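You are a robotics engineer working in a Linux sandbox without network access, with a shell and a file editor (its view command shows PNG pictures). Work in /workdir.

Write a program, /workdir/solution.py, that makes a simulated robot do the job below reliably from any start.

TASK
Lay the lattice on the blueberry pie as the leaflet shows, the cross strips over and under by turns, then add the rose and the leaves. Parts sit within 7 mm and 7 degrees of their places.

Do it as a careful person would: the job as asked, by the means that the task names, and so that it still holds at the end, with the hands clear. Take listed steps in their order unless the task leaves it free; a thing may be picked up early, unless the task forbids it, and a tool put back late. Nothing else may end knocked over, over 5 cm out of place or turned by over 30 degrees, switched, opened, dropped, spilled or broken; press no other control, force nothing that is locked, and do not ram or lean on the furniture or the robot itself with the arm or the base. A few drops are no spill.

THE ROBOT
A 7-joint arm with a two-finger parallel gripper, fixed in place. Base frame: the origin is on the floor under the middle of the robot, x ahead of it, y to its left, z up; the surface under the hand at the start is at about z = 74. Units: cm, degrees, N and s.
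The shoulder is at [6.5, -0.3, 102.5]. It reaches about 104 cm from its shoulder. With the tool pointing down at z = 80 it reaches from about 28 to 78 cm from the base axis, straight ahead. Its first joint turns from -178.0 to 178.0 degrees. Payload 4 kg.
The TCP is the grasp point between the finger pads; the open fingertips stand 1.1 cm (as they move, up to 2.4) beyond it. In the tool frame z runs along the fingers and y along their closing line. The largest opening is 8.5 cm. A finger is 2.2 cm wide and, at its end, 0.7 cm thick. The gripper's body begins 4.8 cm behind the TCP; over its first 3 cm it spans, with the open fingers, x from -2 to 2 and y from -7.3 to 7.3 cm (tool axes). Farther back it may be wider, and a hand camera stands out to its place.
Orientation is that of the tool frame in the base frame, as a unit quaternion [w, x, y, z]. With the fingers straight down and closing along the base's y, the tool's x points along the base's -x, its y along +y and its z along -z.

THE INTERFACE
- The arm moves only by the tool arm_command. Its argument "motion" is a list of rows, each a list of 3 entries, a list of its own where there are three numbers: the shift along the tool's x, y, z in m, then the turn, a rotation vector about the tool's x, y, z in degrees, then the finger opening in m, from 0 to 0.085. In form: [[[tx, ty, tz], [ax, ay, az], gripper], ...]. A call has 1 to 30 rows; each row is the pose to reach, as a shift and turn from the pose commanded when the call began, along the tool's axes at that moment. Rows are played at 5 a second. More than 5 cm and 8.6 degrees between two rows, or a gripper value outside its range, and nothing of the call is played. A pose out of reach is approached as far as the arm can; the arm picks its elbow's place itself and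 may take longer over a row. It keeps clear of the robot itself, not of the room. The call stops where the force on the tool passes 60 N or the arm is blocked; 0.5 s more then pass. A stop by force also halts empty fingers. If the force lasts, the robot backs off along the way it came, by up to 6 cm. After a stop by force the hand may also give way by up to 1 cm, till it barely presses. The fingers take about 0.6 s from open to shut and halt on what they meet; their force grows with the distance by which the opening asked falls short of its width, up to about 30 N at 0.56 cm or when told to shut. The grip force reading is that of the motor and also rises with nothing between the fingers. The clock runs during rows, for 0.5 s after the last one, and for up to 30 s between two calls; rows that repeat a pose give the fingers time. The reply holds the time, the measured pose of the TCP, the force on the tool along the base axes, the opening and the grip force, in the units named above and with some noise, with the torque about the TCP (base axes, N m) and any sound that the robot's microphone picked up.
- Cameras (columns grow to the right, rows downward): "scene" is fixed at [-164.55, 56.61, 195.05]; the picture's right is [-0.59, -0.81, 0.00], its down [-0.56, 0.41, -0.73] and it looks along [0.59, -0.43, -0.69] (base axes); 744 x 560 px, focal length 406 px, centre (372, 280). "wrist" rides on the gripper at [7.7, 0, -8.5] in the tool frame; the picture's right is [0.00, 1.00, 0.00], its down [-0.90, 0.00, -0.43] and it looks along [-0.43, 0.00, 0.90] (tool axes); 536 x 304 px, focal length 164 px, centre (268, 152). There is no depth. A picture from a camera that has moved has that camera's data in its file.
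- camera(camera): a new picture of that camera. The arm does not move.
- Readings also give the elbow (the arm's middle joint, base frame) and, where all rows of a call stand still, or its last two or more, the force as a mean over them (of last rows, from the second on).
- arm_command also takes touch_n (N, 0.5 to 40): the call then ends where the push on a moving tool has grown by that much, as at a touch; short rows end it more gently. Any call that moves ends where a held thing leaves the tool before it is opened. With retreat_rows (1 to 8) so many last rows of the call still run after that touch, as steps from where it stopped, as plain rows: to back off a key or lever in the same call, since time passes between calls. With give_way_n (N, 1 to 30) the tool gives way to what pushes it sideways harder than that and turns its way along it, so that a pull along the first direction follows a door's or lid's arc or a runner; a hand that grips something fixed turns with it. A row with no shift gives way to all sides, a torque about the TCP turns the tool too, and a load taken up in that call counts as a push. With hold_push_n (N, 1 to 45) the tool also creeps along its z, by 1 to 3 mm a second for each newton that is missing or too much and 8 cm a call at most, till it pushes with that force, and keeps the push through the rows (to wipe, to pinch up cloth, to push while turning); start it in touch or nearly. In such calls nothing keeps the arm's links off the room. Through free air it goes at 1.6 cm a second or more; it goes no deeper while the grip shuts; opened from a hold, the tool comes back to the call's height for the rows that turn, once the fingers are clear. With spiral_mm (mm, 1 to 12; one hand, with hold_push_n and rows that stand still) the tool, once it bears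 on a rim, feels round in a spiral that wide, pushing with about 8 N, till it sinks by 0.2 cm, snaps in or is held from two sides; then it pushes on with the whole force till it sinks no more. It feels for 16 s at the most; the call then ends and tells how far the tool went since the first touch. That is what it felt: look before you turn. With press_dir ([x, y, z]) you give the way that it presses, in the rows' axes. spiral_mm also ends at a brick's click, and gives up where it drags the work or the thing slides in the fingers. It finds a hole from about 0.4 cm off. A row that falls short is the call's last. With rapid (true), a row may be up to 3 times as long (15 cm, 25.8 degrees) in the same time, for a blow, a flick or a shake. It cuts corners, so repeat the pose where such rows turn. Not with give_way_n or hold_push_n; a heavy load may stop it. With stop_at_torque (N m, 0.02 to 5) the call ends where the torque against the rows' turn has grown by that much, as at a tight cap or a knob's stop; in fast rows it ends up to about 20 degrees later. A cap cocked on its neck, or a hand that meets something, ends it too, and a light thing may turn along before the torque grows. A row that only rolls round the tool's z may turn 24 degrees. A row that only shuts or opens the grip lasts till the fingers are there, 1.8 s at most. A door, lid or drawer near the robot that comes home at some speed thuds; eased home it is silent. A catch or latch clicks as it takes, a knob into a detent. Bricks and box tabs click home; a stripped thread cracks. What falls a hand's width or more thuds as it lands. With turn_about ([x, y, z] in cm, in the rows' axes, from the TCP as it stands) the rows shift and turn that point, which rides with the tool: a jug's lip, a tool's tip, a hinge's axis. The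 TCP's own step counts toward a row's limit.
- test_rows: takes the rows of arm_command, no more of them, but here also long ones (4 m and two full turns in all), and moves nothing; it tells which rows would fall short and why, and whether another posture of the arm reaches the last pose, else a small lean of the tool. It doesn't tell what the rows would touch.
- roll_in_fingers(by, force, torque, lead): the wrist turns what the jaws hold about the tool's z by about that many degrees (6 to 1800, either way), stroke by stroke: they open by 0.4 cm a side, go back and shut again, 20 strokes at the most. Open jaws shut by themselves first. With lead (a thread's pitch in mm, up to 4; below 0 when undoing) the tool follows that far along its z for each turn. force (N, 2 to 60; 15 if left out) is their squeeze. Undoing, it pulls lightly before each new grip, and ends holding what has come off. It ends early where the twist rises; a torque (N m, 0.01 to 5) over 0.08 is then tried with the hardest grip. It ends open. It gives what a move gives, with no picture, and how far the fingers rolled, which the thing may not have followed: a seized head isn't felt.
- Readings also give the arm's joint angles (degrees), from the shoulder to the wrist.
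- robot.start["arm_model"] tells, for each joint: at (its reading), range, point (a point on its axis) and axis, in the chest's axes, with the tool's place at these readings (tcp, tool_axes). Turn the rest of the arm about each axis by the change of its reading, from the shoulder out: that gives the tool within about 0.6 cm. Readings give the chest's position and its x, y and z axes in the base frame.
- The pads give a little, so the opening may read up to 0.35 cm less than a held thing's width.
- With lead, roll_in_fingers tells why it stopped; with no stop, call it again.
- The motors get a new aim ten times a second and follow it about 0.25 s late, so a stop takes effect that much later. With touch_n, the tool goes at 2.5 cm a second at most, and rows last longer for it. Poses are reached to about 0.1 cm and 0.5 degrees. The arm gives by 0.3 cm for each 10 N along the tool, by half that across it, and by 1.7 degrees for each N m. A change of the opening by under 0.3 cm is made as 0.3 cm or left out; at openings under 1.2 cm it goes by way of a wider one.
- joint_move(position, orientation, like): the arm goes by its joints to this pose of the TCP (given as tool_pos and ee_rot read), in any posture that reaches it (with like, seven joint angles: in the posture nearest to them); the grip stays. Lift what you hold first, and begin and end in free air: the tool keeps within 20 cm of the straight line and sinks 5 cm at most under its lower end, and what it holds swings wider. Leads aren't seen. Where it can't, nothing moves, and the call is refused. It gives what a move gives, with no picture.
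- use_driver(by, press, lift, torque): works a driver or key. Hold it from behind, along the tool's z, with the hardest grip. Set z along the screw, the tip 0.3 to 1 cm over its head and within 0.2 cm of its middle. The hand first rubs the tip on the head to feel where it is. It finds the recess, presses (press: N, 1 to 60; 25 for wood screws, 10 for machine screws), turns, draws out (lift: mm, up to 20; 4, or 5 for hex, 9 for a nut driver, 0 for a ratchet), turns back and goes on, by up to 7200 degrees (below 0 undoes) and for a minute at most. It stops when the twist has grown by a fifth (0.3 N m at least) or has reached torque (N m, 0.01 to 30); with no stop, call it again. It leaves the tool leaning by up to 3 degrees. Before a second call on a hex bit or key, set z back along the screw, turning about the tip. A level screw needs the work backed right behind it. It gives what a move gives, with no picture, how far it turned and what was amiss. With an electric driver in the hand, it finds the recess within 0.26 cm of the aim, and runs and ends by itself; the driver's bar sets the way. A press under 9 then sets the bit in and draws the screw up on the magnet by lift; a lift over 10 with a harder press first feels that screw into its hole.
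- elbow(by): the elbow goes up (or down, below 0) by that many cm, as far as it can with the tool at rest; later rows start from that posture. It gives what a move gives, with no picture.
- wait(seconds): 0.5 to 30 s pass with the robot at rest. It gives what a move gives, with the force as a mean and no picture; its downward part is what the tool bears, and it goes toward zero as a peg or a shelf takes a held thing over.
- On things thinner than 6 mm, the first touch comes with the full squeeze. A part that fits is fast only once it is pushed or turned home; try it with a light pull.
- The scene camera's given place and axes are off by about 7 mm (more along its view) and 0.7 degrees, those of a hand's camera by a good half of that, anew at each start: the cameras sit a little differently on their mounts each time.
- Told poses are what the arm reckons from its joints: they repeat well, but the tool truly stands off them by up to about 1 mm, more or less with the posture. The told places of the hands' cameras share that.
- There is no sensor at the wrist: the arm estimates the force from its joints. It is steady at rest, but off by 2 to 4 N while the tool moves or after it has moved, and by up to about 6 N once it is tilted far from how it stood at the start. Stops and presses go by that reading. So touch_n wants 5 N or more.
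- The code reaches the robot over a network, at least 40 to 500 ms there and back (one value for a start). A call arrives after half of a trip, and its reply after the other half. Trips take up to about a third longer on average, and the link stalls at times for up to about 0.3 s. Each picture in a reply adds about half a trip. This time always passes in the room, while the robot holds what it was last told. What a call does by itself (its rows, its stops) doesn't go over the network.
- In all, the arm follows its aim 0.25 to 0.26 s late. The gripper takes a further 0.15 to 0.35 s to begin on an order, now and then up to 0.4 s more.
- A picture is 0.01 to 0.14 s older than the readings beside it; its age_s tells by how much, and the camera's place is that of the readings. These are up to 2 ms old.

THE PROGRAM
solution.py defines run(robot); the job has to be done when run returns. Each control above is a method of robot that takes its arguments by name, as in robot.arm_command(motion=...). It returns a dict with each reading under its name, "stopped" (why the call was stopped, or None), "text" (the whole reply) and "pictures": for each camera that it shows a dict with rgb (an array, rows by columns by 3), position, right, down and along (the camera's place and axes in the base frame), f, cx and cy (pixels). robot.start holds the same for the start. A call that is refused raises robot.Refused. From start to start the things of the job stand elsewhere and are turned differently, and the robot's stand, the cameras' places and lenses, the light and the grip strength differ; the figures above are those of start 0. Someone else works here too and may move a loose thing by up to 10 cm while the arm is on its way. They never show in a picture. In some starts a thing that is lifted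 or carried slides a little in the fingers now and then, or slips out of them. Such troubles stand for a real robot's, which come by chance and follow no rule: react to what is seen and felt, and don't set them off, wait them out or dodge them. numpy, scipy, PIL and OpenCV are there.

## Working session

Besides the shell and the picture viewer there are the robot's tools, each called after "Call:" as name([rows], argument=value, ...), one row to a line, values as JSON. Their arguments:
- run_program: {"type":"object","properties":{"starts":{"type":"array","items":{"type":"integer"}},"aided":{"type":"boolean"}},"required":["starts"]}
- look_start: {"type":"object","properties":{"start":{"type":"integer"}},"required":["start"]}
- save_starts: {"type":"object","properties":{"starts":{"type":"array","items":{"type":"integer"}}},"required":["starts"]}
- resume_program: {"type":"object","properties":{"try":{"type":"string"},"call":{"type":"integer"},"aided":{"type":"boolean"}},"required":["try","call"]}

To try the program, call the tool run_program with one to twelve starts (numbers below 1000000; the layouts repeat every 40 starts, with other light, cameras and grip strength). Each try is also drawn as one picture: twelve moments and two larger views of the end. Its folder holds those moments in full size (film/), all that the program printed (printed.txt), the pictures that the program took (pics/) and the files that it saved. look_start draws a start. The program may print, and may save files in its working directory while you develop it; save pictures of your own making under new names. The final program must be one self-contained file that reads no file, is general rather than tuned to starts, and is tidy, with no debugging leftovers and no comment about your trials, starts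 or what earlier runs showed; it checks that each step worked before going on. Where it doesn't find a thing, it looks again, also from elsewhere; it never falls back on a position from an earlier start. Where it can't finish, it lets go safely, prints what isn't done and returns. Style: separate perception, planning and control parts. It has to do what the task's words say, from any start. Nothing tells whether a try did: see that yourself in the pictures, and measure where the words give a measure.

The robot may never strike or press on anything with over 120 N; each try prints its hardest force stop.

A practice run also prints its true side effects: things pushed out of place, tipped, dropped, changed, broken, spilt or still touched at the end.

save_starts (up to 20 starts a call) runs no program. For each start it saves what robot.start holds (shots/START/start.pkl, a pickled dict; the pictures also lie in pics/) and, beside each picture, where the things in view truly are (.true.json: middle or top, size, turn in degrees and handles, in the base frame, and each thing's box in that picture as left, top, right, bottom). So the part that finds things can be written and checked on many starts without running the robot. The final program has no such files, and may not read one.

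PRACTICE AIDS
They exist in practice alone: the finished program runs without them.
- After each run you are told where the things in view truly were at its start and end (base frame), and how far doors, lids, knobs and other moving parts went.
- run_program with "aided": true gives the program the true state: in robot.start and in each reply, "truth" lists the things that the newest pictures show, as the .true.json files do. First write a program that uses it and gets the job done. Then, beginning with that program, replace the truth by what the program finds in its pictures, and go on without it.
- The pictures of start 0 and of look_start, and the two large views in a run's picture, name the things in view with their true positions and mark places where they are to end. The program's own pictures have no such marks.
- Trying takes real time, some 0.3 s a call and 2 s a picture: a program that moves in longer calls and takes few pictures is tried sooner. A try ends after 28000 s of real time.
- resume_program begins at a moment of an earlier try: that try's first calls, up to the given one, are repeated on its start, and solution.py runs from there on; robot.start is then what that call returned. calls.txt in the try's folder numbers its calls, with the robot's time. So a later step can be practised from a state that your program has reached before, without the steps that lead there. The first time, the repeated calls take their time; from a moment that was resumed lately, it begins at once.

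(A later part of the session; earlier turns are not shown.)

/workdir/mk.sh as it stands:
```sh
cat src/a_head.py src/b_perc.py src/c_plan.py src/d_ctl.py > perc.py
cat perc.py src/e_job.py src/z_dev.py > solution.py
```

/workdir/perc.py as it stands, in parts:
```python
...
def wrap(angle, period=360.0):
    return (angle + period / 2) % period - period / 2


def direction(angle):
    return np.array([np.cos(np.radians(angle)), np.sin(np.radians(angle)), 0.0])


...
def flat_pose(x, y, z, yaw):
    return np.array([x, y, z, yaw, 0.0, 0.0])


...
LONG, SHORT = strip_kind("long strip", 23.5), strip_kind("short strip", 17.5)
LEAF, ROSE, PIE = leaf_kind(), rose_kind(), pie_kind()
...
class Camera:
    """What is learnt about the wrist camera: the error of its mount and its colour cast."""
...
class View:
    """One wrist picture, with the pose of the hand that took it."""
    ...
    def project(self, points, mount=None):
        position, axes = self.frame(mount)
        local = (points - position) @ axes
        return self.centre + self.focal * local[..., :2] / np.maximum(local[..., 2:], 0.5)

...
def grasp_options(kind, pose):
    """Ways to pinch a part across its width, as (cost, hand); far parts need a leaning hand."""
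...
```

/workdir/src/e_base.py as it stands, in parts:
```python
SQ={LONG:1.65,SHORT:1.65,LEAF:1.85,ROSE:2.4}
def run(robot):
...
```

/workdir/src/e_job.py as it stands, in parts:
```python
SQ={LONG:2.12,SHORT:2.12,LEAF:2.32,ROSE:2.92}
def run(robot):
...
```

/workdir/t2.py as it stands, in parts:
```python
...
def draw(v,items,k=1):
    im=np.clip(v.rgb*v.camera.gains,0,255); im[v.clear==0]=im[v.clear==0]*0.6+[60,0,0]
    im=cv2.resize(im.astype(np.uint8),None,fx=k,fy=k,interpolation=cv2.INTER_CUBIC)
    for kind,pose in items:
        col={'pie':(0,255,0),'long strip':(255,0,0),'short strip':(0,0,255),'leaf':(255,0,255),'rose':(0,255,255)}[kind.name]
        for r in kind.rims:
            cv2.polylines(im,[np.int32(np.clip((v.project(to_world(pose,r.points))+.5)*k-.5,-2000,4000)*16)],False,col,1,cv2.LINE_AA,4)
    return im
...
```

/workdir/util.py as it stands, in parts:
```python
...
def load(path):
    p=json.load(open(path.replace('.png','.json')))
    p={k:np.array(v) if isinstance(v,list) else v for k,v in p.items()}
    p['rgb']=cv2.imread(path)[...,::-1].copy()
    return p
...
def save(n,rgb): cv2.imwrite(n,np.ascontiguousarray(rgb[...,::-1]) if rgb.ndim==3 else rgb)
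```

Call:
run_program(starts=[2,4,1], aided=true)

```text
start 2: the program ran to its end; ended at 434 s after 331 calls; force stops 0; side effects: lat rose broken; picture: runs/011_start2/film.png
truly, at the start (base frame, cm): short frozen strip middle [44.4, -35.1, 75.2], turned 3.0 degrees; long frozen strip middle [43.9, -25.1, 75.2], turned 3.0 degrees; short frozen strip middle [44.2, -30.1, 75.2], turned 3.0 degrees; short frozen strip middle [41.4, 46.6, 75.2], turned 1.0 degrees; long frozen strip middle [43.7, -20.1, 75.2], turned 3.0 degrees; long frozen strip middle [43.5, -15.1, 75.2], turned 3.0 degrees; long frozen strip middle [41.6, 36.6, 75.2], turned 1.0 degrees; short frozen strip middle [41.5, 41.6, 75.2], turned 1.0 degrees; long frozen strip middle [41.7, 31.6, 75.2], turned 1.0 degrees; long frozen strip middle [41.8, 26.6, 75.2], turned 1.0 degrees; pastry leaf middle [58.3, 44.3, 75.2], turned -89.0 degrees; pastry leaf middle [58.4, 37.0, 75.2], turned -89.0 degrees; pastry leaf middle [58.6, 29.6, 75.2], turned -89.0 degrees; pastry leaf middle [60.4, -16.9, 75.2], turned -87.0 degrees; pastry leaf middle [60.7, -24.3, 75.2], turned -87.0 degrees; pastry leaf middle [61.1, -31.7, 75.2], turned -87.0 degrees
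truly, at the end (base frame, cm): short frozen strip middle [37.6, 6.5, 79.5], turned 90.0 degrees; long frozen strip middle [46.5, 2.0, 80.0], turned 0.0 degrees; short frozen strip middle [46.5, -2.3, 79.0], turned 0.0 degrees; short frozen strip middle [55.2, 6.6, 79.5], turned 90.0 degrees; long frozen strip middle [42.0, 6.5, 79.5], turned 90.0 degrees; long frozen strip middle [46.6, 6.7, 79.5], turned 90.0 degrees; long frozen strip middle [46.5, 10.9, 80.0], turned 0.0 degrees; short frozen strip middle [46.4, 15.3, 79.0], turned 0.0 degrees; long frozen strip middle [50.9, 6.6, 79.5], turned 90.0 degrees; long frozen strip middle [46.5, 6.6, 79.0], turned 0.0 degrees; pastry leaf middle [46.4, 2.2, 80.5], turned -90.0 degrees; pastry leaf middle [46.5, 11.0, 80.5], turned -90.0 degrees; pastry leaf middle [53.1, 11.0, 80.5], turned -146.0 degrees; pastry leaf middle [39.9, 10.9, 80.5], turned -35.0 degrees; pastry leaf middle [39.9, 2.0, 80.5], turned 32.0 degrees; pastry leaf middle [53.1, 2.2, 80.5], turned -35.0 degrees
joints [ -46.4   12.8  -51.7   36.3  -24.1   10.9 -123.5] [ 54.8  69.3  30.9 142.2  34.7  82.5  73.8] time 434.1 cpu 12 pics 73

start 4: the program ran to its end; ended at 359 s after 278 calls; force stops 0; side effects: none; picture: runs/011_start4/film.png
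truly, at the start (base frame, cm): short frozen strip middle [67.3, 9.6, 75.2], turned 45.0 degrees; long frozen strip middle [60.2, 16.7, 75.2], turned 45.0 degrees; short frozen strip middle [63.7, 13.2, 75.2], turned 45.0 degrees; short frozen strip middle [6.5, 67.3, 75.2], turned 45.0 degrees; long frozen strip middle [56.7, 20.2, 75.2], turned 45.0 degrees; long frozen strip middle [53.1, 23.8, 75.2], turned 45.0 degrees; long frozen strip middle [13.5, 60.2, 75.2], turned 45.0 degrees; short frozen strip middle [10.0, 63.8, 75.2], turned 45.0 degrees; long frozen strip middle [17.0, 56.7, 75.2], turned 45.0 degrees; long frozen strip middle [20.6, 53.1, 75.2], turned 45.0 degrees; pastry leaf middle [20.2, 77.3, 75.2], turned -45.0 degrees; pastry leaf middle [25.4, 72.1, 75.2], turned -45.0 degrees; pastry leaf middle [30.6, 66.8, 75.2], turned -45.0 degrees; pastry leaf middle [66.9, 33.8, 75.2], turned -45.0 degrees; pastry leaf middle [72.1, 28.6, 75.2], turned -45.0 degrees; pastry leaf middle [77.3, 23.3, 75.2], turned -45.0 degrees
truly, at the end (base frame, cm): short frozen strip middle [32.7, 34.9, 79.5], turned 135.0 degrees; long frozen strip middle [41.9, 38.0, 80.0], turned 46.0 degrees; short frozen strip middle [45.1, 34.9, 79.0], turned 45.0 degrees; short frozen strip middle [45.1, 47.4, 79.5], turned 135.0 degrees; long frozen strip middle [35.7, 38.0, 79.5], turned 135.0 degrees; long frozen strip middle [38.9, 41.1, 79.5], turned 135.0 degrees; long frozen strip middle [35.8, 44.2, 80.0], turned 46.0 degrees; short frozen strip middle [32.6, 47.3, 79.0], turned 45.0 degrees; long frozen strip middle [42.0, 44.3, 79.5], turned 135.0 degrees; long frozen strip middle [38.8, 41.1, 79.0], turned 45.0 degrees; pastry leaf middle [41.9, 38.0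, 80.5], turned -45.0 degrees; pastry leaf middle [46.7, 42.7, 80.5], turned -169.0 degrees; pastry leaf middle [37.3, 33.3, 80.5], turned -102.0 degrees; pastry leaf middle [31.1, 39.5, 80.5], turned 10.0 degrees; pastry leaf middle [40.5, 49.0, 80.5], turned 79.0 degrees; pastry leaf middle [35.7, 44.2, 80.5], turned 135.0 degrees
joints [  7.   23.4 -46.9  25.4 -13.2  21.2 -91.3] [ 90.6  78.3  36.8 123.8  23.2  85.   97.2] time 358.9 cpu 12 pics 73

start 1: the program ran to its end; ended at 441 s after 312 calls; force stops 0; side effects: none; picture: runs/011_start1/film.png
truly, at the start (base frame, cm): short frozen strip middle [55.6, 13.8, 75.2], turned 44.0 degrees; long frozen strip middle [48.7, 21.0, 75.2], turned 44.0 degrees; short frozen strip middle [52.1, 17.4, 75.2], turned 44.0 degrees; short frozen strip middle [-1.1, 72.8, 75.2], turned 47.0 degrees; long frozen strip middle [45.2, 24.6, 75.2], turned 44.0 degrees; long frozen strip middle [41.8, 28.2, 75.2], turned 44.0 degrees; long frozen strip middle [6.2, 65.9, 75.2], turned 47.0 degrees; short frozen strip middle [2.5, 69.4, 75.2], turned 47.0 degrees; long frozen strip middle [9.8, 62.5, 75.2], turned 47.0 degrees; long frozen strip middle [13.5, 59.1, 75.2], turned 47.0 degrees; pastry leaf middle [12.3, 83.2, 75.2], turned -43.0 degrees; pastry leaf middle [17.7, 78.2, 75.2], turned -43.0 degrees; pastry leaf middle [23.1, 73.1, 75.2], turned -43.0 degrees; pastry leaf middle [55.7, 37.9, 75.2], turned -46.0 degrees; pastry leaf middle [60.8, 32.6, 75.2], turned -46.0 degrees; pastry leaf middle [65.9, 27.2, 75.2], turned -46.0 degrees
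truly, at the end (base frame, cm): short frozen strip middle [25.6, 42.0, 79.5], turned 135.0 degrees; long frozen strip middle [34.9, 45.0, 80.0], turned 44.0 degrees; short frozen strip middle [38.0, 41.9, 79.0], turned 45.0 degrees; short frozen strip middle [38.0, 54.3, 79.5], turned 135.0 degrees; long frozen strip middle [28.7, 45.0, 79.5], turned 135.0 degrees; long frozen strip middle [31.8, 48.1, 79.5], turned 135.0 degrees; long frozen strip middle [28.7, 51.3, 80.0], turned 45.0 degrees; short frozen strip middle [25.6, 54.3, 79.0], turned 45.0 degrees; long frozen strip middle [34.9, 51.2, 79.5], turned 135.0 degrees; long frozen strip middle [31.8, 48.1, 79.0], turned 45.0 degrees; pastry leaf middle [34.9, 45.1, 80.5], turned -44.0 degrees; pastry leaf middle [17.7, 78.0, 75.2], turned -43.0 degrees; pastry leaf middle [39.6, 49.7, 80.5], turned -169.0 degrees; pastry leaf middle [24.0, 46.6, 80.5], turned 12.0 degrees; pastry leaf middle [30.2, 40.4, 80.5], turned 78.0 degrees; pastry leaf middle [33.5, 55.9, 80.5], turned 78.0 degrees
joints [   3.4   30.7  -60.8   24.2  -11.7   30.4 -103.8] [ 98.6  85.3  25.8 111.   25.4  83.7  85. ] time 440.5 cpu 12 pics 73
```

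```bash
cd /workdir && cat > ana.py <<'E'
import sys,re
for d in sys.argv[1:]:
    print('###',d); out=''
    for l in open(d+'/log.txt'):
        l=l.strip()
        if l.startswith('=='): out+='\n'+l[3:].replace(' strip','').split(' twist')[0]
        elif l.startswith('grip'): out+=' G'+' '.join(l.split()[-2:])
        elif l.startswith('hold'): out+=' H'+' '.join(l.split()[-2:])
        elif l.startswith(('lift','over','after')):
            m=re.search(r'true-exp (\[.*?\] \S+) tilt (\S+)',l); out+=' '+l[0].upper()+(m.group(1).replace(',','')+' t'+m.group(2) if m else '?')
        elif l.startswith(('STOP','SOUND','probe','PIE')): out+='\n     '+l[:100]
    print(out)
E
python3 ana.py runs/011_start{2,4,1}
```

```text
### runs/011_start2

bottom long tilt 0 G2.2 0.2 L[-0.12 -0.04 -0.01] -0.4 t0 O[-0.07 -0.03 0.03] -0.4 t0 H2.2 1.0 A[-0.09 -0.12 0.0] -0.2 t0
bottom short tilt 0 G2.12 1.2 L[-0.16 -0.01 -0.02] 0.0 t0 O[-0.13 0.03 0.01] -0.4 t0 H2.12 0.7 A[-0.07 -0.02 0.0] -0.2 t0
bottom short tilt 0 G2.16 1.3 L[-0.03 0.03 -0.03] -0.4 t0 O[-0.1 -0.06 -0.08] -0.4 t0 H2.16 0.5 A[-0.02 -0.02 0.0] -0.2 t0
cross long tilt 0 G2.2 0.2 L[-0.14 0.06 -0.01] 0.0 t0 O[-0.09 0.07 0.01] -0.1 t0 H2.2 0.6 A[0.22 -0.19 0.0] -0.2 t0
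cross long tilt 0 G2.12 1.5 L[-0.1 -0.01 0.04] -0.4 t0 O[-0.11 -0.0 0.02] 0.1 t0 H2.12 0.7 A[0.11 -0.09 0.0] -0.2 t0
cross long tilt 0 G2.16 0.9 L[-0.08 0.03 -0.02] -0.0 t0 O[-0.0 0.06 -0.11] -0.4 t0 H2.16 0.9 A[0.04 0.01 0.0] -0.2 t0
cross short tilt 0 G2.2 0.2 L[-0.11 -0.02 0.0] -0.4 t0 O[-0.17 0.03 -0.02] -0.2 t0 H2.2 1.1 A[0.1 0.01 0.0] -0.2 t0
cross short tilt 0 G2.12 1.2 L[-0.12 -0.03 -0.04] -0.0 t0 O[-0.14 0.03 -0.03] -0.3 t0 H2.12 1.1 A[0.05 0.01 0.0] -0.2 t0
top long tilt 0 G2.16 1.0 L[-0.07 0.07 -0.04] -0.0 t0 O[-0.16 0.01 -0.09] -0.4 t0 H2.16 1.0 A[-0.08 0.08 0.0] -0.2 t0
top long tilt 0 G2.2 0.5 L[-0.11 0.02 -0.07] -0.4 t0 O[-0.08 -0.04 -0.13] -0.1 t0 H2.2 1.1 A[-0.1 -0.02 0.0] -0.2 t0
rose rose tilt -3
     probe 3.05 3.08 [0.0, 0.0, 0.1, 0.0]
     probe 3.02 3.0 [0.1, 0.3, 0.2, 0.5]
     probe 2.99 3.0 [0.1, 0.5, 0.2, 0.0]
     probe 2.96 3.0 [0.2, 0.0, 0.0, 0.2]
     probe 2.93 3.0 [0.1, 0.1, 0.0, 0.1]
     probe 2.9 2.92 [0.2, 0.2, 0.4, 0.7]
     probe 2.87 2.92 [0.3, 0.2, 0.5, 0.8]
     probe 2.84 2.88 [0.7, 0.4, 0.8, 1.1]
     STOP call 202 stopped in row 1: the held thing left the tool; the commanded pose is  [30.33, 1.49, 7
     probe 2.81 2.88 [0.1, 0.1, 0.0, 0.0]
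     probe 2.78 2.8 [0.5, 0.7, 0.6, 0.8]
     probe 2.75 2.8 [0.5, 0.5, 0.2, 0.2]
     probe 2.72 2.72 [0.2, 0.6, 0.5, 0.6]
     probe 2.69 2.72 [0.9, 1.1, 0.8, 0.5]
     probe 2.66 2.68 [0.4, 0.8, 1.2, 0.8]
     STOP call 238 stopped in row 1: the held thing left the tool; the commanded pose is  [30.34, 1.51, 7
     probe 2.63 2.6 [0.6, 0.9, 0.6, 0.7] G2.64 0.4 L[-0.08 0.02 -0.05] 0.0 t0 O[-0.22 -0.07 0.0] 0.0 t0 H2.64 0.7 A[0.02 -0.19 0.0] 0.0 t0
leaf leaf tilt 0 G2.36 0.6 L[-0.13 -0.03 0.03] 0.0 t0 O[-0.14 0.03 -0.0] 0.5 t0 H2.4 0.7 A[-0.13 -0.02 0.0] -0.2 t0
leaf leaf tilt 0 G2.32 0.7 L[-0.17 0.11 -0.04] -0.6 t0 O[-0.13 0.03 -0.0] -0.2 t0 H2.32 1.0 A[0.12 -0.1 0.0] -0.2 t0
leaf leaf tilt 0 G2.36 1.1 L[-0.01 -0.09 0.0] -1.3 t0 O[-0.02 -0.1 -0.02] -1.2 t0 H2.32 0.4 A[0.01 0.13 0.0] -1.5 t0
leaf leaf tilt 0 G2.36 0.9 L[-0.17 -0.03 -0.05] -0.5 t0 O[-0.15 -0.08 -0.03] 0.2 t0 H2.36 0.6 A[0.15 0.03 0.0] 0.2 t0
leaf leaf tilt 0 G2.4 0.0 L[-0.07 0.01 -0.04] -1.6 t0 O[-0.06 0.13 0.01] -2.1 t0 H2.4 1.0 A[-0.04 0.09 0.0] -1.8 t0
leaf leaf tilt 0 G2.32 0.9 L[-0.07 -0.04 -0.07] -1.6 t0 O[-0.03 -0.02 -0.04] -1.5 t0 H2.32 0.9 A[-0.06 -0.09 0.0] -1.5 t0
### runs/011_start4

bottom long tilt 0 G2.2 0.2 L[-0.02 0.03 -0.05] 0.1 t0 O[0.04 -0.02 -0.03] 0.1 t1 H2.2 1.6 A[0.05 -0.03 0.0] -0.2 t0
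bottom short tilt 0 G2.12 1.4 L[0.01 -0.05 -0.02] 0.0 t0 O[0.03 0.04 -0.04] 0.0 t0 H2.12 0.9 A[0.01 0.01 0.0] -0.2 t0
bottom short tilt 0 G2.16 1.4 L[-0.03 0.04 -0.05] 0.1 t0 O[0.04 0.02 -0.09] 0.1 t0 H2.16 0.8 A[0.03 0.01 0.0] -0.2 t0
cross long tilt 0 G2.2 0.3 L[0.07 0.09 -0.01] -0.1 t0 O[0.01 0.01 -0.05] -0.1 t0 H2.2 1.0 A[-0.04 -0.02 0.0] -0.2 t0
cross long tilt 0 G2.16 0.8 L[-0.06 -0.02 0.0] -0.0 t0 O[-0.03 -0.02 -0.01] -0.4 t0 H2.16 1.0 A[0.01 -0.07 0.0] -0.2 t0
cross long tilt 0 G2.2 0.8 L[0.08 0.01 -0.03] -0.0 t0 O[0.06 0.04 -0.0] -0.3 t0 H2.16 0.9 A[0.04 0.04 0.0] -0.2 t0
cross short tilt 0 G2.2 0.6 L[-0.07 0.02 0.0] 0.1 t0 O[-0.01 -0.01 -0.0] -0.4 t0 H2.2 0.4 A[0.0 -0.06 0.0] -0.2 t0
cross short tilt 0 G2.16 1.2 L[0.07 -0.03 0.01] -0.0 t0 O[0.07 0.0 -0.0] 0.1 t0 H2.12 0.8 A[-0.02 -0.05 0.0] -0.2 t0
top long tilt 0 G2.16 0.5 L[0.06 0.03 -0.07] -0.0 t0 O[0.02 -0.03 -0.17] -0.0 t0 H2.16 0.6 A[0.06 -0.04 0.0] 0.8 t0
top long tilt 0 G2.2 1.1 L[0.04 0.04 -0.03] 0.1 t0 O[0.01 -0.02 -0.0] 0.1 t0 H2.2 0.7 A[-0.03 0.06 0.0] 0.8 t0
rose rose tilt 0
     probe 3.05 3.08 [0.1, 0.1, 0.0, 0.0]
     probe 3.02 3.0 [0.2, 0.2, 0.1, 0.0]
     probe 2.99 3.0 [0.1, 0.2, 0.1, 0.2]
     probe 2.96 3.0 [0.2, 0.1, 0.1, 0.1]
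     probe 2.93 3.0 [0.0, 0.0, 0.1, 0.0]
     probe 2.9 2.92 [0.8, 1.0, 0.9, 1.1] G2.96 0.8 L[-0.16 0.01 -0.01] 0.0 t0 O[-0.11 0.07 -0.03] 0.0 t0 H2.96 1.2 A[0.03 -0.09 0.0] 0.0 t0
leaf leaf tilt -30 G2.41 0.6 L[-0.01 -0.01 0.04] -0.3 t0 O[-0.07 -0.01 0.0] -0.1 t0 H2.41 0.8 A[-0.04 -0.06 0.0] -0.2 t0
leaf leaf tilt -21 G2.31 0.9 L[-0.08 -0.03 -0.02] -0.4 t0 O[-0.01 0.03 0.03] -0.3 t0 H2.31 0.5 A[0.01 0.04 0.0] -0.2 t0
leaf leaf tilt -18 G2.37 0.1 L[0.06 -0.03 -0.05] -0.1 t0 O[-0.04 -0.03 -0.03] -0.5 t0 H2.37 1.2 A[0.07 -0.01 0.0] -0.5 t0
leaf leaf tilt -9 G2.41 0.0 L[-0.03 0.02 -0.04] -0.0 t0 O[-0.04 0.08 0.01] -0.5 t0 H2.41 0.8 A[0.12 -0.09 0.0] 0.1 t0
leaf leaf tilt -6 G2.37 0.6 L[0.09 0.1 -0.01] -0.7 t0 O[0.05 0.05 -0.06] -0.7 t0 H2.31 1.0 A[0.04 -0.02 0.0] -0.9 t0
leaf leaf tilt 0 G2.37 0.7 L[-0.03 -0.01 -0.06] -1.4 t0 O[-0.06 0.0 0.03] -1.4 t0 H2.37 1.0 A[-0.01 0.04 0.0] -1.5 t0
### runs/011_start1

bottom long tilt 0 G2.2 0.2 L[-0.04 -0.05 0.01] 0.6 t0 O[-0.06 -0.08 0.03] 0.4 t0 H2.2 0.6 A[-0.04 -0.05 0.0] 0.2 t0
bottom short tilt 0 G2.17 1.2 L[-0.1 -0.03 -0.04] -0.4 t0 O[-0.1 0.0 -0.02] 0.3 t1 H2.11 1.5 A[-0.07 -0.09 0.0] 0.2 t0
bottom short tilt 0 G2.2 1.1 L[-0.06 -0.0 0.06] 0.4 t0 O[-0.13 -0.07 -0.07] -0.1 t1 H2.2 1.3 A[-0.01 -0.02 0.0] 0.2 t0
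cross long tilt 0 G2.11 1.3 L[-0.06 -0.13 -0.07] -0.4 t0 O[-0.05 0.03 0.03] 0.4 t0 H2.11 0.8 A[0.05 -0.04 0.0] 0.2 t0
cross long tilt 0 G2.17 1.3 L[0.03 -0.13 -0.03] -0.5 t0 O[-0.04 0.07 -0.09] 0.1 t1 H2.17 0.2 A[0.07 -0.02 0.0] 0.2 t0
cross long tilt 0 G2.2 1.1 L[-0.09 -0.02 -0.07] -0.4 t0 O[-0.02 -0.0 0.02] 0.3 t0 H2.2 0.7 A[0.04 -0.06 0.0] 0.2 t0
cross short tilt -9 G2.17 1.0 L[0.01 -0.08 0.14] 0.4 t0 O[-0.1 0.06 0.02] 0.4 t1 H2.17 1.0 A[0.08 -0.01 0.0] 0.2 t0
cross short tilt 0 G2.2 0.9 L[-0.06 0.09 -0.03] 0.5 t0 O[-0.12 0.1 -0.04] 0.4 t0 H2.2 1.0 A[0.09 -0.14 0.0] 0.2 t0
top long tilt 0 G2.2 0.2 L[-0.07 -0.05 -0.07] -0.3 t0 O[-0.05 -0.02 -0.01] -0.0 t0 H2.2 1.0 A[-0.05 -0.07 0.0] -0.8 t0
top long tilt 0 G2.17 0.5 L[0.03 -0.02 -0.05] -0.5 t0 O[-0.09 -0.01 -0.02] -0.0 t0 H2.17 1.0 A[-0.09 -0.11 0.0] 0.2 t0
rose rose tilt 0
     probe 3.05 3.04 [0.2, 0.1, 0.1, 0.1]
     probe 3.02 3.04 [0.0, 0.0, 0.1, 0.1]
     probe 2.99 3.04 [0.0, 0.0, 0.1, 0.0]
     probe 2.96 2.94 [0.9, 0.8, 0.3, 0.4]
     probe 2.93 3.01 [0.7, 0.4, 0.4, 0.2]
     probe 2.9 2.91 [0.0, 0.6, 0.5, 0.5]
     STOP call 190 stopped in row 1: the held thing left the tool; the commanded pose is  [14.73, 41.22, 
     probe 2.87 2.88 [0.8, 0.8, 0.0, 0.3]
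     probe 2.84 2.88 [0.5, 0.3, 0.3, 0.8]
     STOP call 202 stopped in row 1: the held thing left the tool; the commanded pose is  [14.73, 41.22, 
     probe 2.81 2.85 [0.1, 0.0, 0.7, 0.5]
     probe 2.78 2.85 [0.8, 0.8, 0.4, 1.0]
     STOP call 214 stopped in row 1: the held thing left the tool; the commanded pose is  [14.74, 41.24, 
     probe 2.75 2.79 [0.9, 0.3, 0.5, 0.2]
     probe 2.72 2.76 [1.0, 1.0, 0.7, 0.7]
     STOP call 226 stopped in row 1: the held thing left the tool; the commanded pose is  [14.74, 41.24,  G2.76 0.0 L[-0.13 -0.08 -0.05] 0.0 t0 O[-0.15 -0.02 -0.02] 0.0 t0 H2.79 0.5 A[0.12 -0.11 0.0] 0.0 t0
leaf leaf tilt -42 G2.33 1.4 L[-0.08 0.09 0.01] 1.2 t0 O[-0.12 0.09 -0.04] 1.3 t0 H2.33 0.6 A[-0.14 0.13 0.0] 1.2 t0
leaf leaf tilt -33 G2.36 1.3 L[0.07 -0.05 -7.84] -0.2 t0 O[8.63 0.11 -2.51] 0.9 t0 H2.33 0.2 A[-8.66 -0.13 0.0] 1.2 t0
leaf leaf tilt -18 G2.36 1.0 L[-0.05 -0.03 -0.03] -0.3 t0 O[-0.01 -0.07 -0.06] -0.2 t0 H2.36 0.9 A[0.03 0.13 0.0] -0.1 t0
leaf leaf tilt 0 G2.39 0.4 L[-0.01 0.04 0.03] 0.5 t0 O[-0.1 0.0 0.01] -0.3 t0 H2.39 0.2 A[0.11 -0.09 0.0] -0.5 t0
leaf leaf tilt 0 G2.33 1.1 L[-0.0 -0.11 -0.07] 0.3 t0 O[-0.08 -0.01 0.02] -0.3 t0 H2.33 0.8 A[-0.13 -0.05 0.0] -0.5 t0
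leaf leaf tilt 0 G2.36 1.2 L[0.04 -0.03 0.05] 1.0 t0 O[-0.03 -0.09 -0.04] 0.7 t0 H2.36 0.7 A[0.01 -0.1 0.0] 0.9 t0
```

```bash
cd /workdir && grep -l -E "respot|MOVED" runs/0*/log.txt; grep -h -E "respot|MOVED" runs/0*/log.txt | cut -c1-200; cat > t5.py <<'E'
from perc import *
import json,glob
import perc
for i in range(20):
    T={}
    for f in glob.glob(f'shots/{i}/pics/*.true.json'):
        J=json.load(open(f)); J=J if isinstance(J,list) else J.get('things',J)
        for t in J:
            if t['name']=='pastry leaf': T[tuple(t['centre'])]=t
    out=[]
    for t in T.values():
        pose=flat_pose(*t['centre'][:2],75.5,t['yaw'])
        o=sorted(grasp_options(LEAF,pose),key=lambda o:o[0])
        sk=lambda h: round(wrap(h.heading-pose[3],180))
        z=[h for c,h in o if sk(h)==0]
        out.append(f"{round(o[0][1].tilt)}/{sk(o[0][1])}:{round(z[0].tilt) if z else None}")
    print(i,sorted(out))
E
python3 t5.py
```

```text
0 ['-12/0:-12', '-24/0:-24', '-39/0:-39', '0/0:0', '0/0:0', '0/0:0']
1 ['-18/0:-18', '-33/0:-33', '-45/0:-45', '0/0:0', '0/0:0', '0/0:0']
2 ['0/0:0', '0/0:0', '0/0:0', '0/0:0', '0/0:0', '0/0:0']
3 ['-6/0:-6', '0/0:0', '0/0:0', '0/0:0', '0/0:0', '0/0:0']
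4 ['-18/0:-18', '-21/0:-21', '-3/0:-3', '-30/0:-30', '-9/0:-9', '0/0:0']
5 ['-12/0:-12', '0/0:0', '0/0:0', '0/0:0', '0/0:0', '0/0:0']
6 ['0/0:0', '0/0:0', '0/0:0', '0/0:0', '0/0:0', '0/0:0']
7 ['-12/0:-12', '-24/0:-24', '0/0:0', '0/0:0', '0/0:0', '0/0:0']
8 ['-12/0:-12', '0/0:0', '0/0:0', '0/0:0', '0/0:0', '0/0:0']
9 ['-12/0:-12', '-24/0:-24', '0/0:0', '0/0:0', '0/0:0', '0/0:0']
10 ['-21/0:-21', '-9/0:-9', '0/0:0', '0/0:0', '0/0:0', '0/0:0']
11 ['-12/0:-12', '0/0:0', '0/0:0', '0/0:0', '0/0:0', '0/0:0']
12 ['-15/0:-15', '-3/0:-3', '0/0:0', '0/0:0', '0/0:0', '0/0:0']
13 ['-12/0:-12', '0/0:0', '0/0:0', '0/0:0', '0/0:0']
14 ['-21/0:-21', '-3/0:-3', '-33/0:-33', '-6/0:-6', '0/0:0', '0/0:0']
15 ['-33/0:-33', '-45/0:-45', '-6/0:-6', '0/0:0', '0/0:0']
16 ['0/0:0', '0/0:0', '0/0:0', '0/0:0', '0/0:0']
17 ['-12/0:-12', '-15/0:-15', '-27/0:-27', '0/0:0', '0/0:0']
18 ['-15/0:-15', '-3/0:-3', '0/0:0', '0/0:0', '0/0:0', '0/0:0']
19 ['0/0:0', '0/0:0', '0/0:0', '0/0:0', '0/0:0', '0/0:0']
```

```bash
cd /workdir && cat > lv.py <<'E'
import pickle,numpy as np,cv2
from perc import *
from util import save
def load_run(d):
    L=pickle.load(open(f'runs/{d}/log.pkl','rb')); cam=Camera(L['mount'],L['gains'])
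    L['V']=lambda i: View(L['views'][i]['picture'],cam,L['views'][i]['pos'],L['views'][i]['axes'],L['views'][i]['opening'])
    return L
def flat(v,centre,z,half,cell,yaw=0):
    s=np.arange(-half,half,cell); a,b=np.meshgrid(s,-s)
    P=np.array([*centre[:2],z])+a[...,None]*direction(yaw)+b[...,None]*direction(yaw+90)
    q=v.project(P).astype(np.float32)
    return np.clip(cv2.remap(v.rgb*v.camera.gains.astype(np.float32),q[...,0],q[...,1],cv2.INTER_CUBIC),0,255).astype(np.uint8)
E
python3 - <<'E'
from lv import *
from t2 import draw
L=load_run('011_start1')
ev=[e for e in L['events'] if e[2]=='leaf']
ims=[]
for e in ev[4:12]:
    v=L['V'](e[1]); p=e[3] if e[3] is not None else e[4]
    ims.append(draw(v,[(LEAF,p)],1))
save('v/a.png',np.vstack([np.hstack(ims[i:i+2]) for i in (0,2,4,6)]))
E
```

```text
(no output)
```

View /workdir/v/a.png

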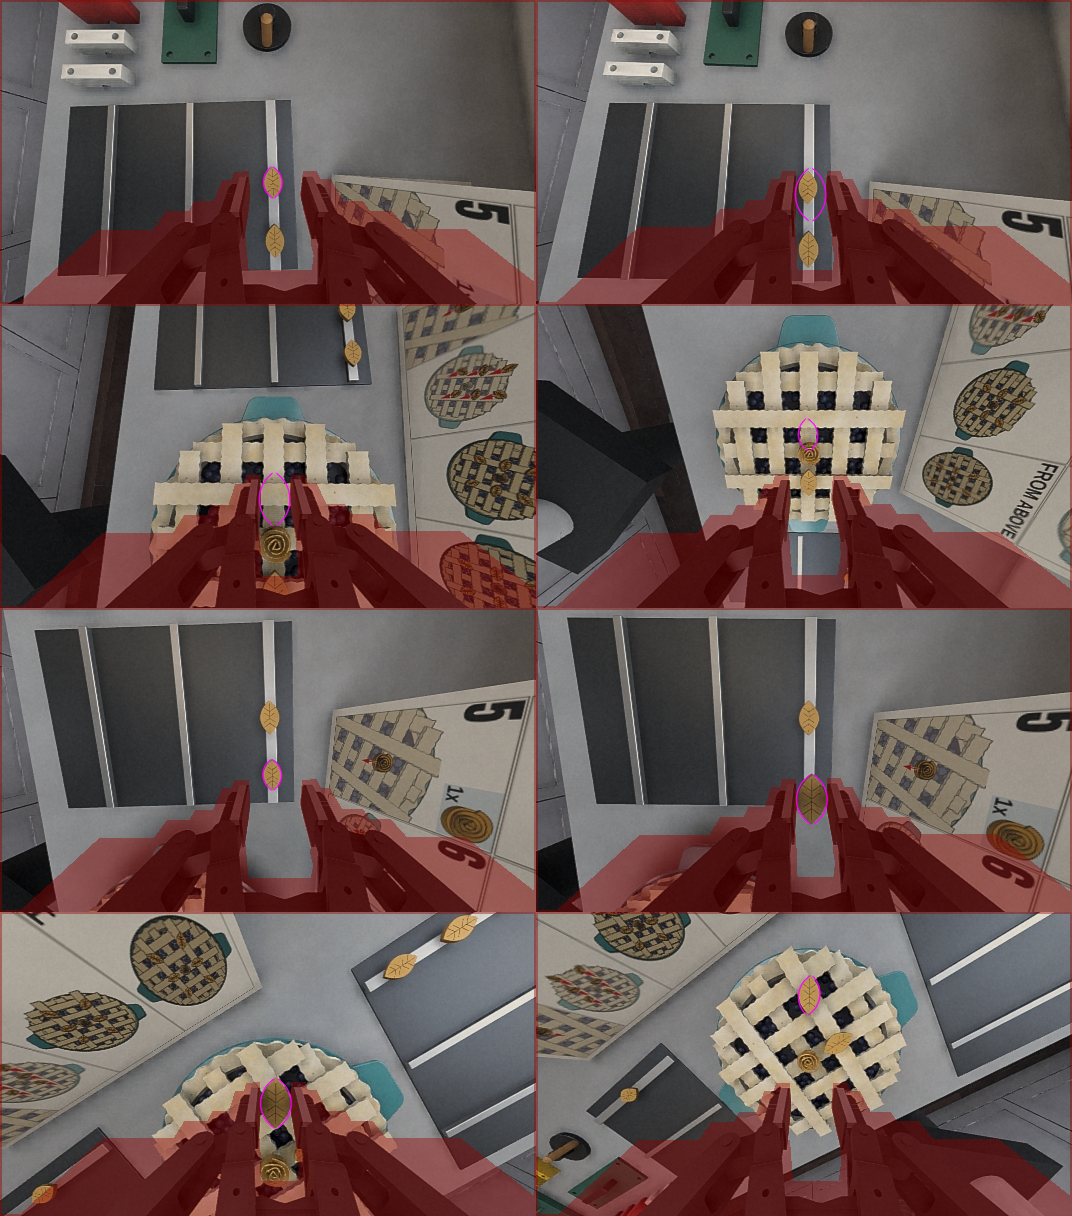

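```bash
cd /workdir && python3 - <<'E'
s=open('src/e_base.py').read()
s=s.replace("SQ={LONG:1.65,SHORT:1.65,LEAF:1.85,ROSE:2.4}","SQ={LONG:2.12,SHORT:2.12,LEAF:2.32,ROSE:2.92}")
open('src/e_job.py','w').write(s); open('src/e_base.py','w').write(s)
E
sh mk.sh
```

```text
(no output)
```

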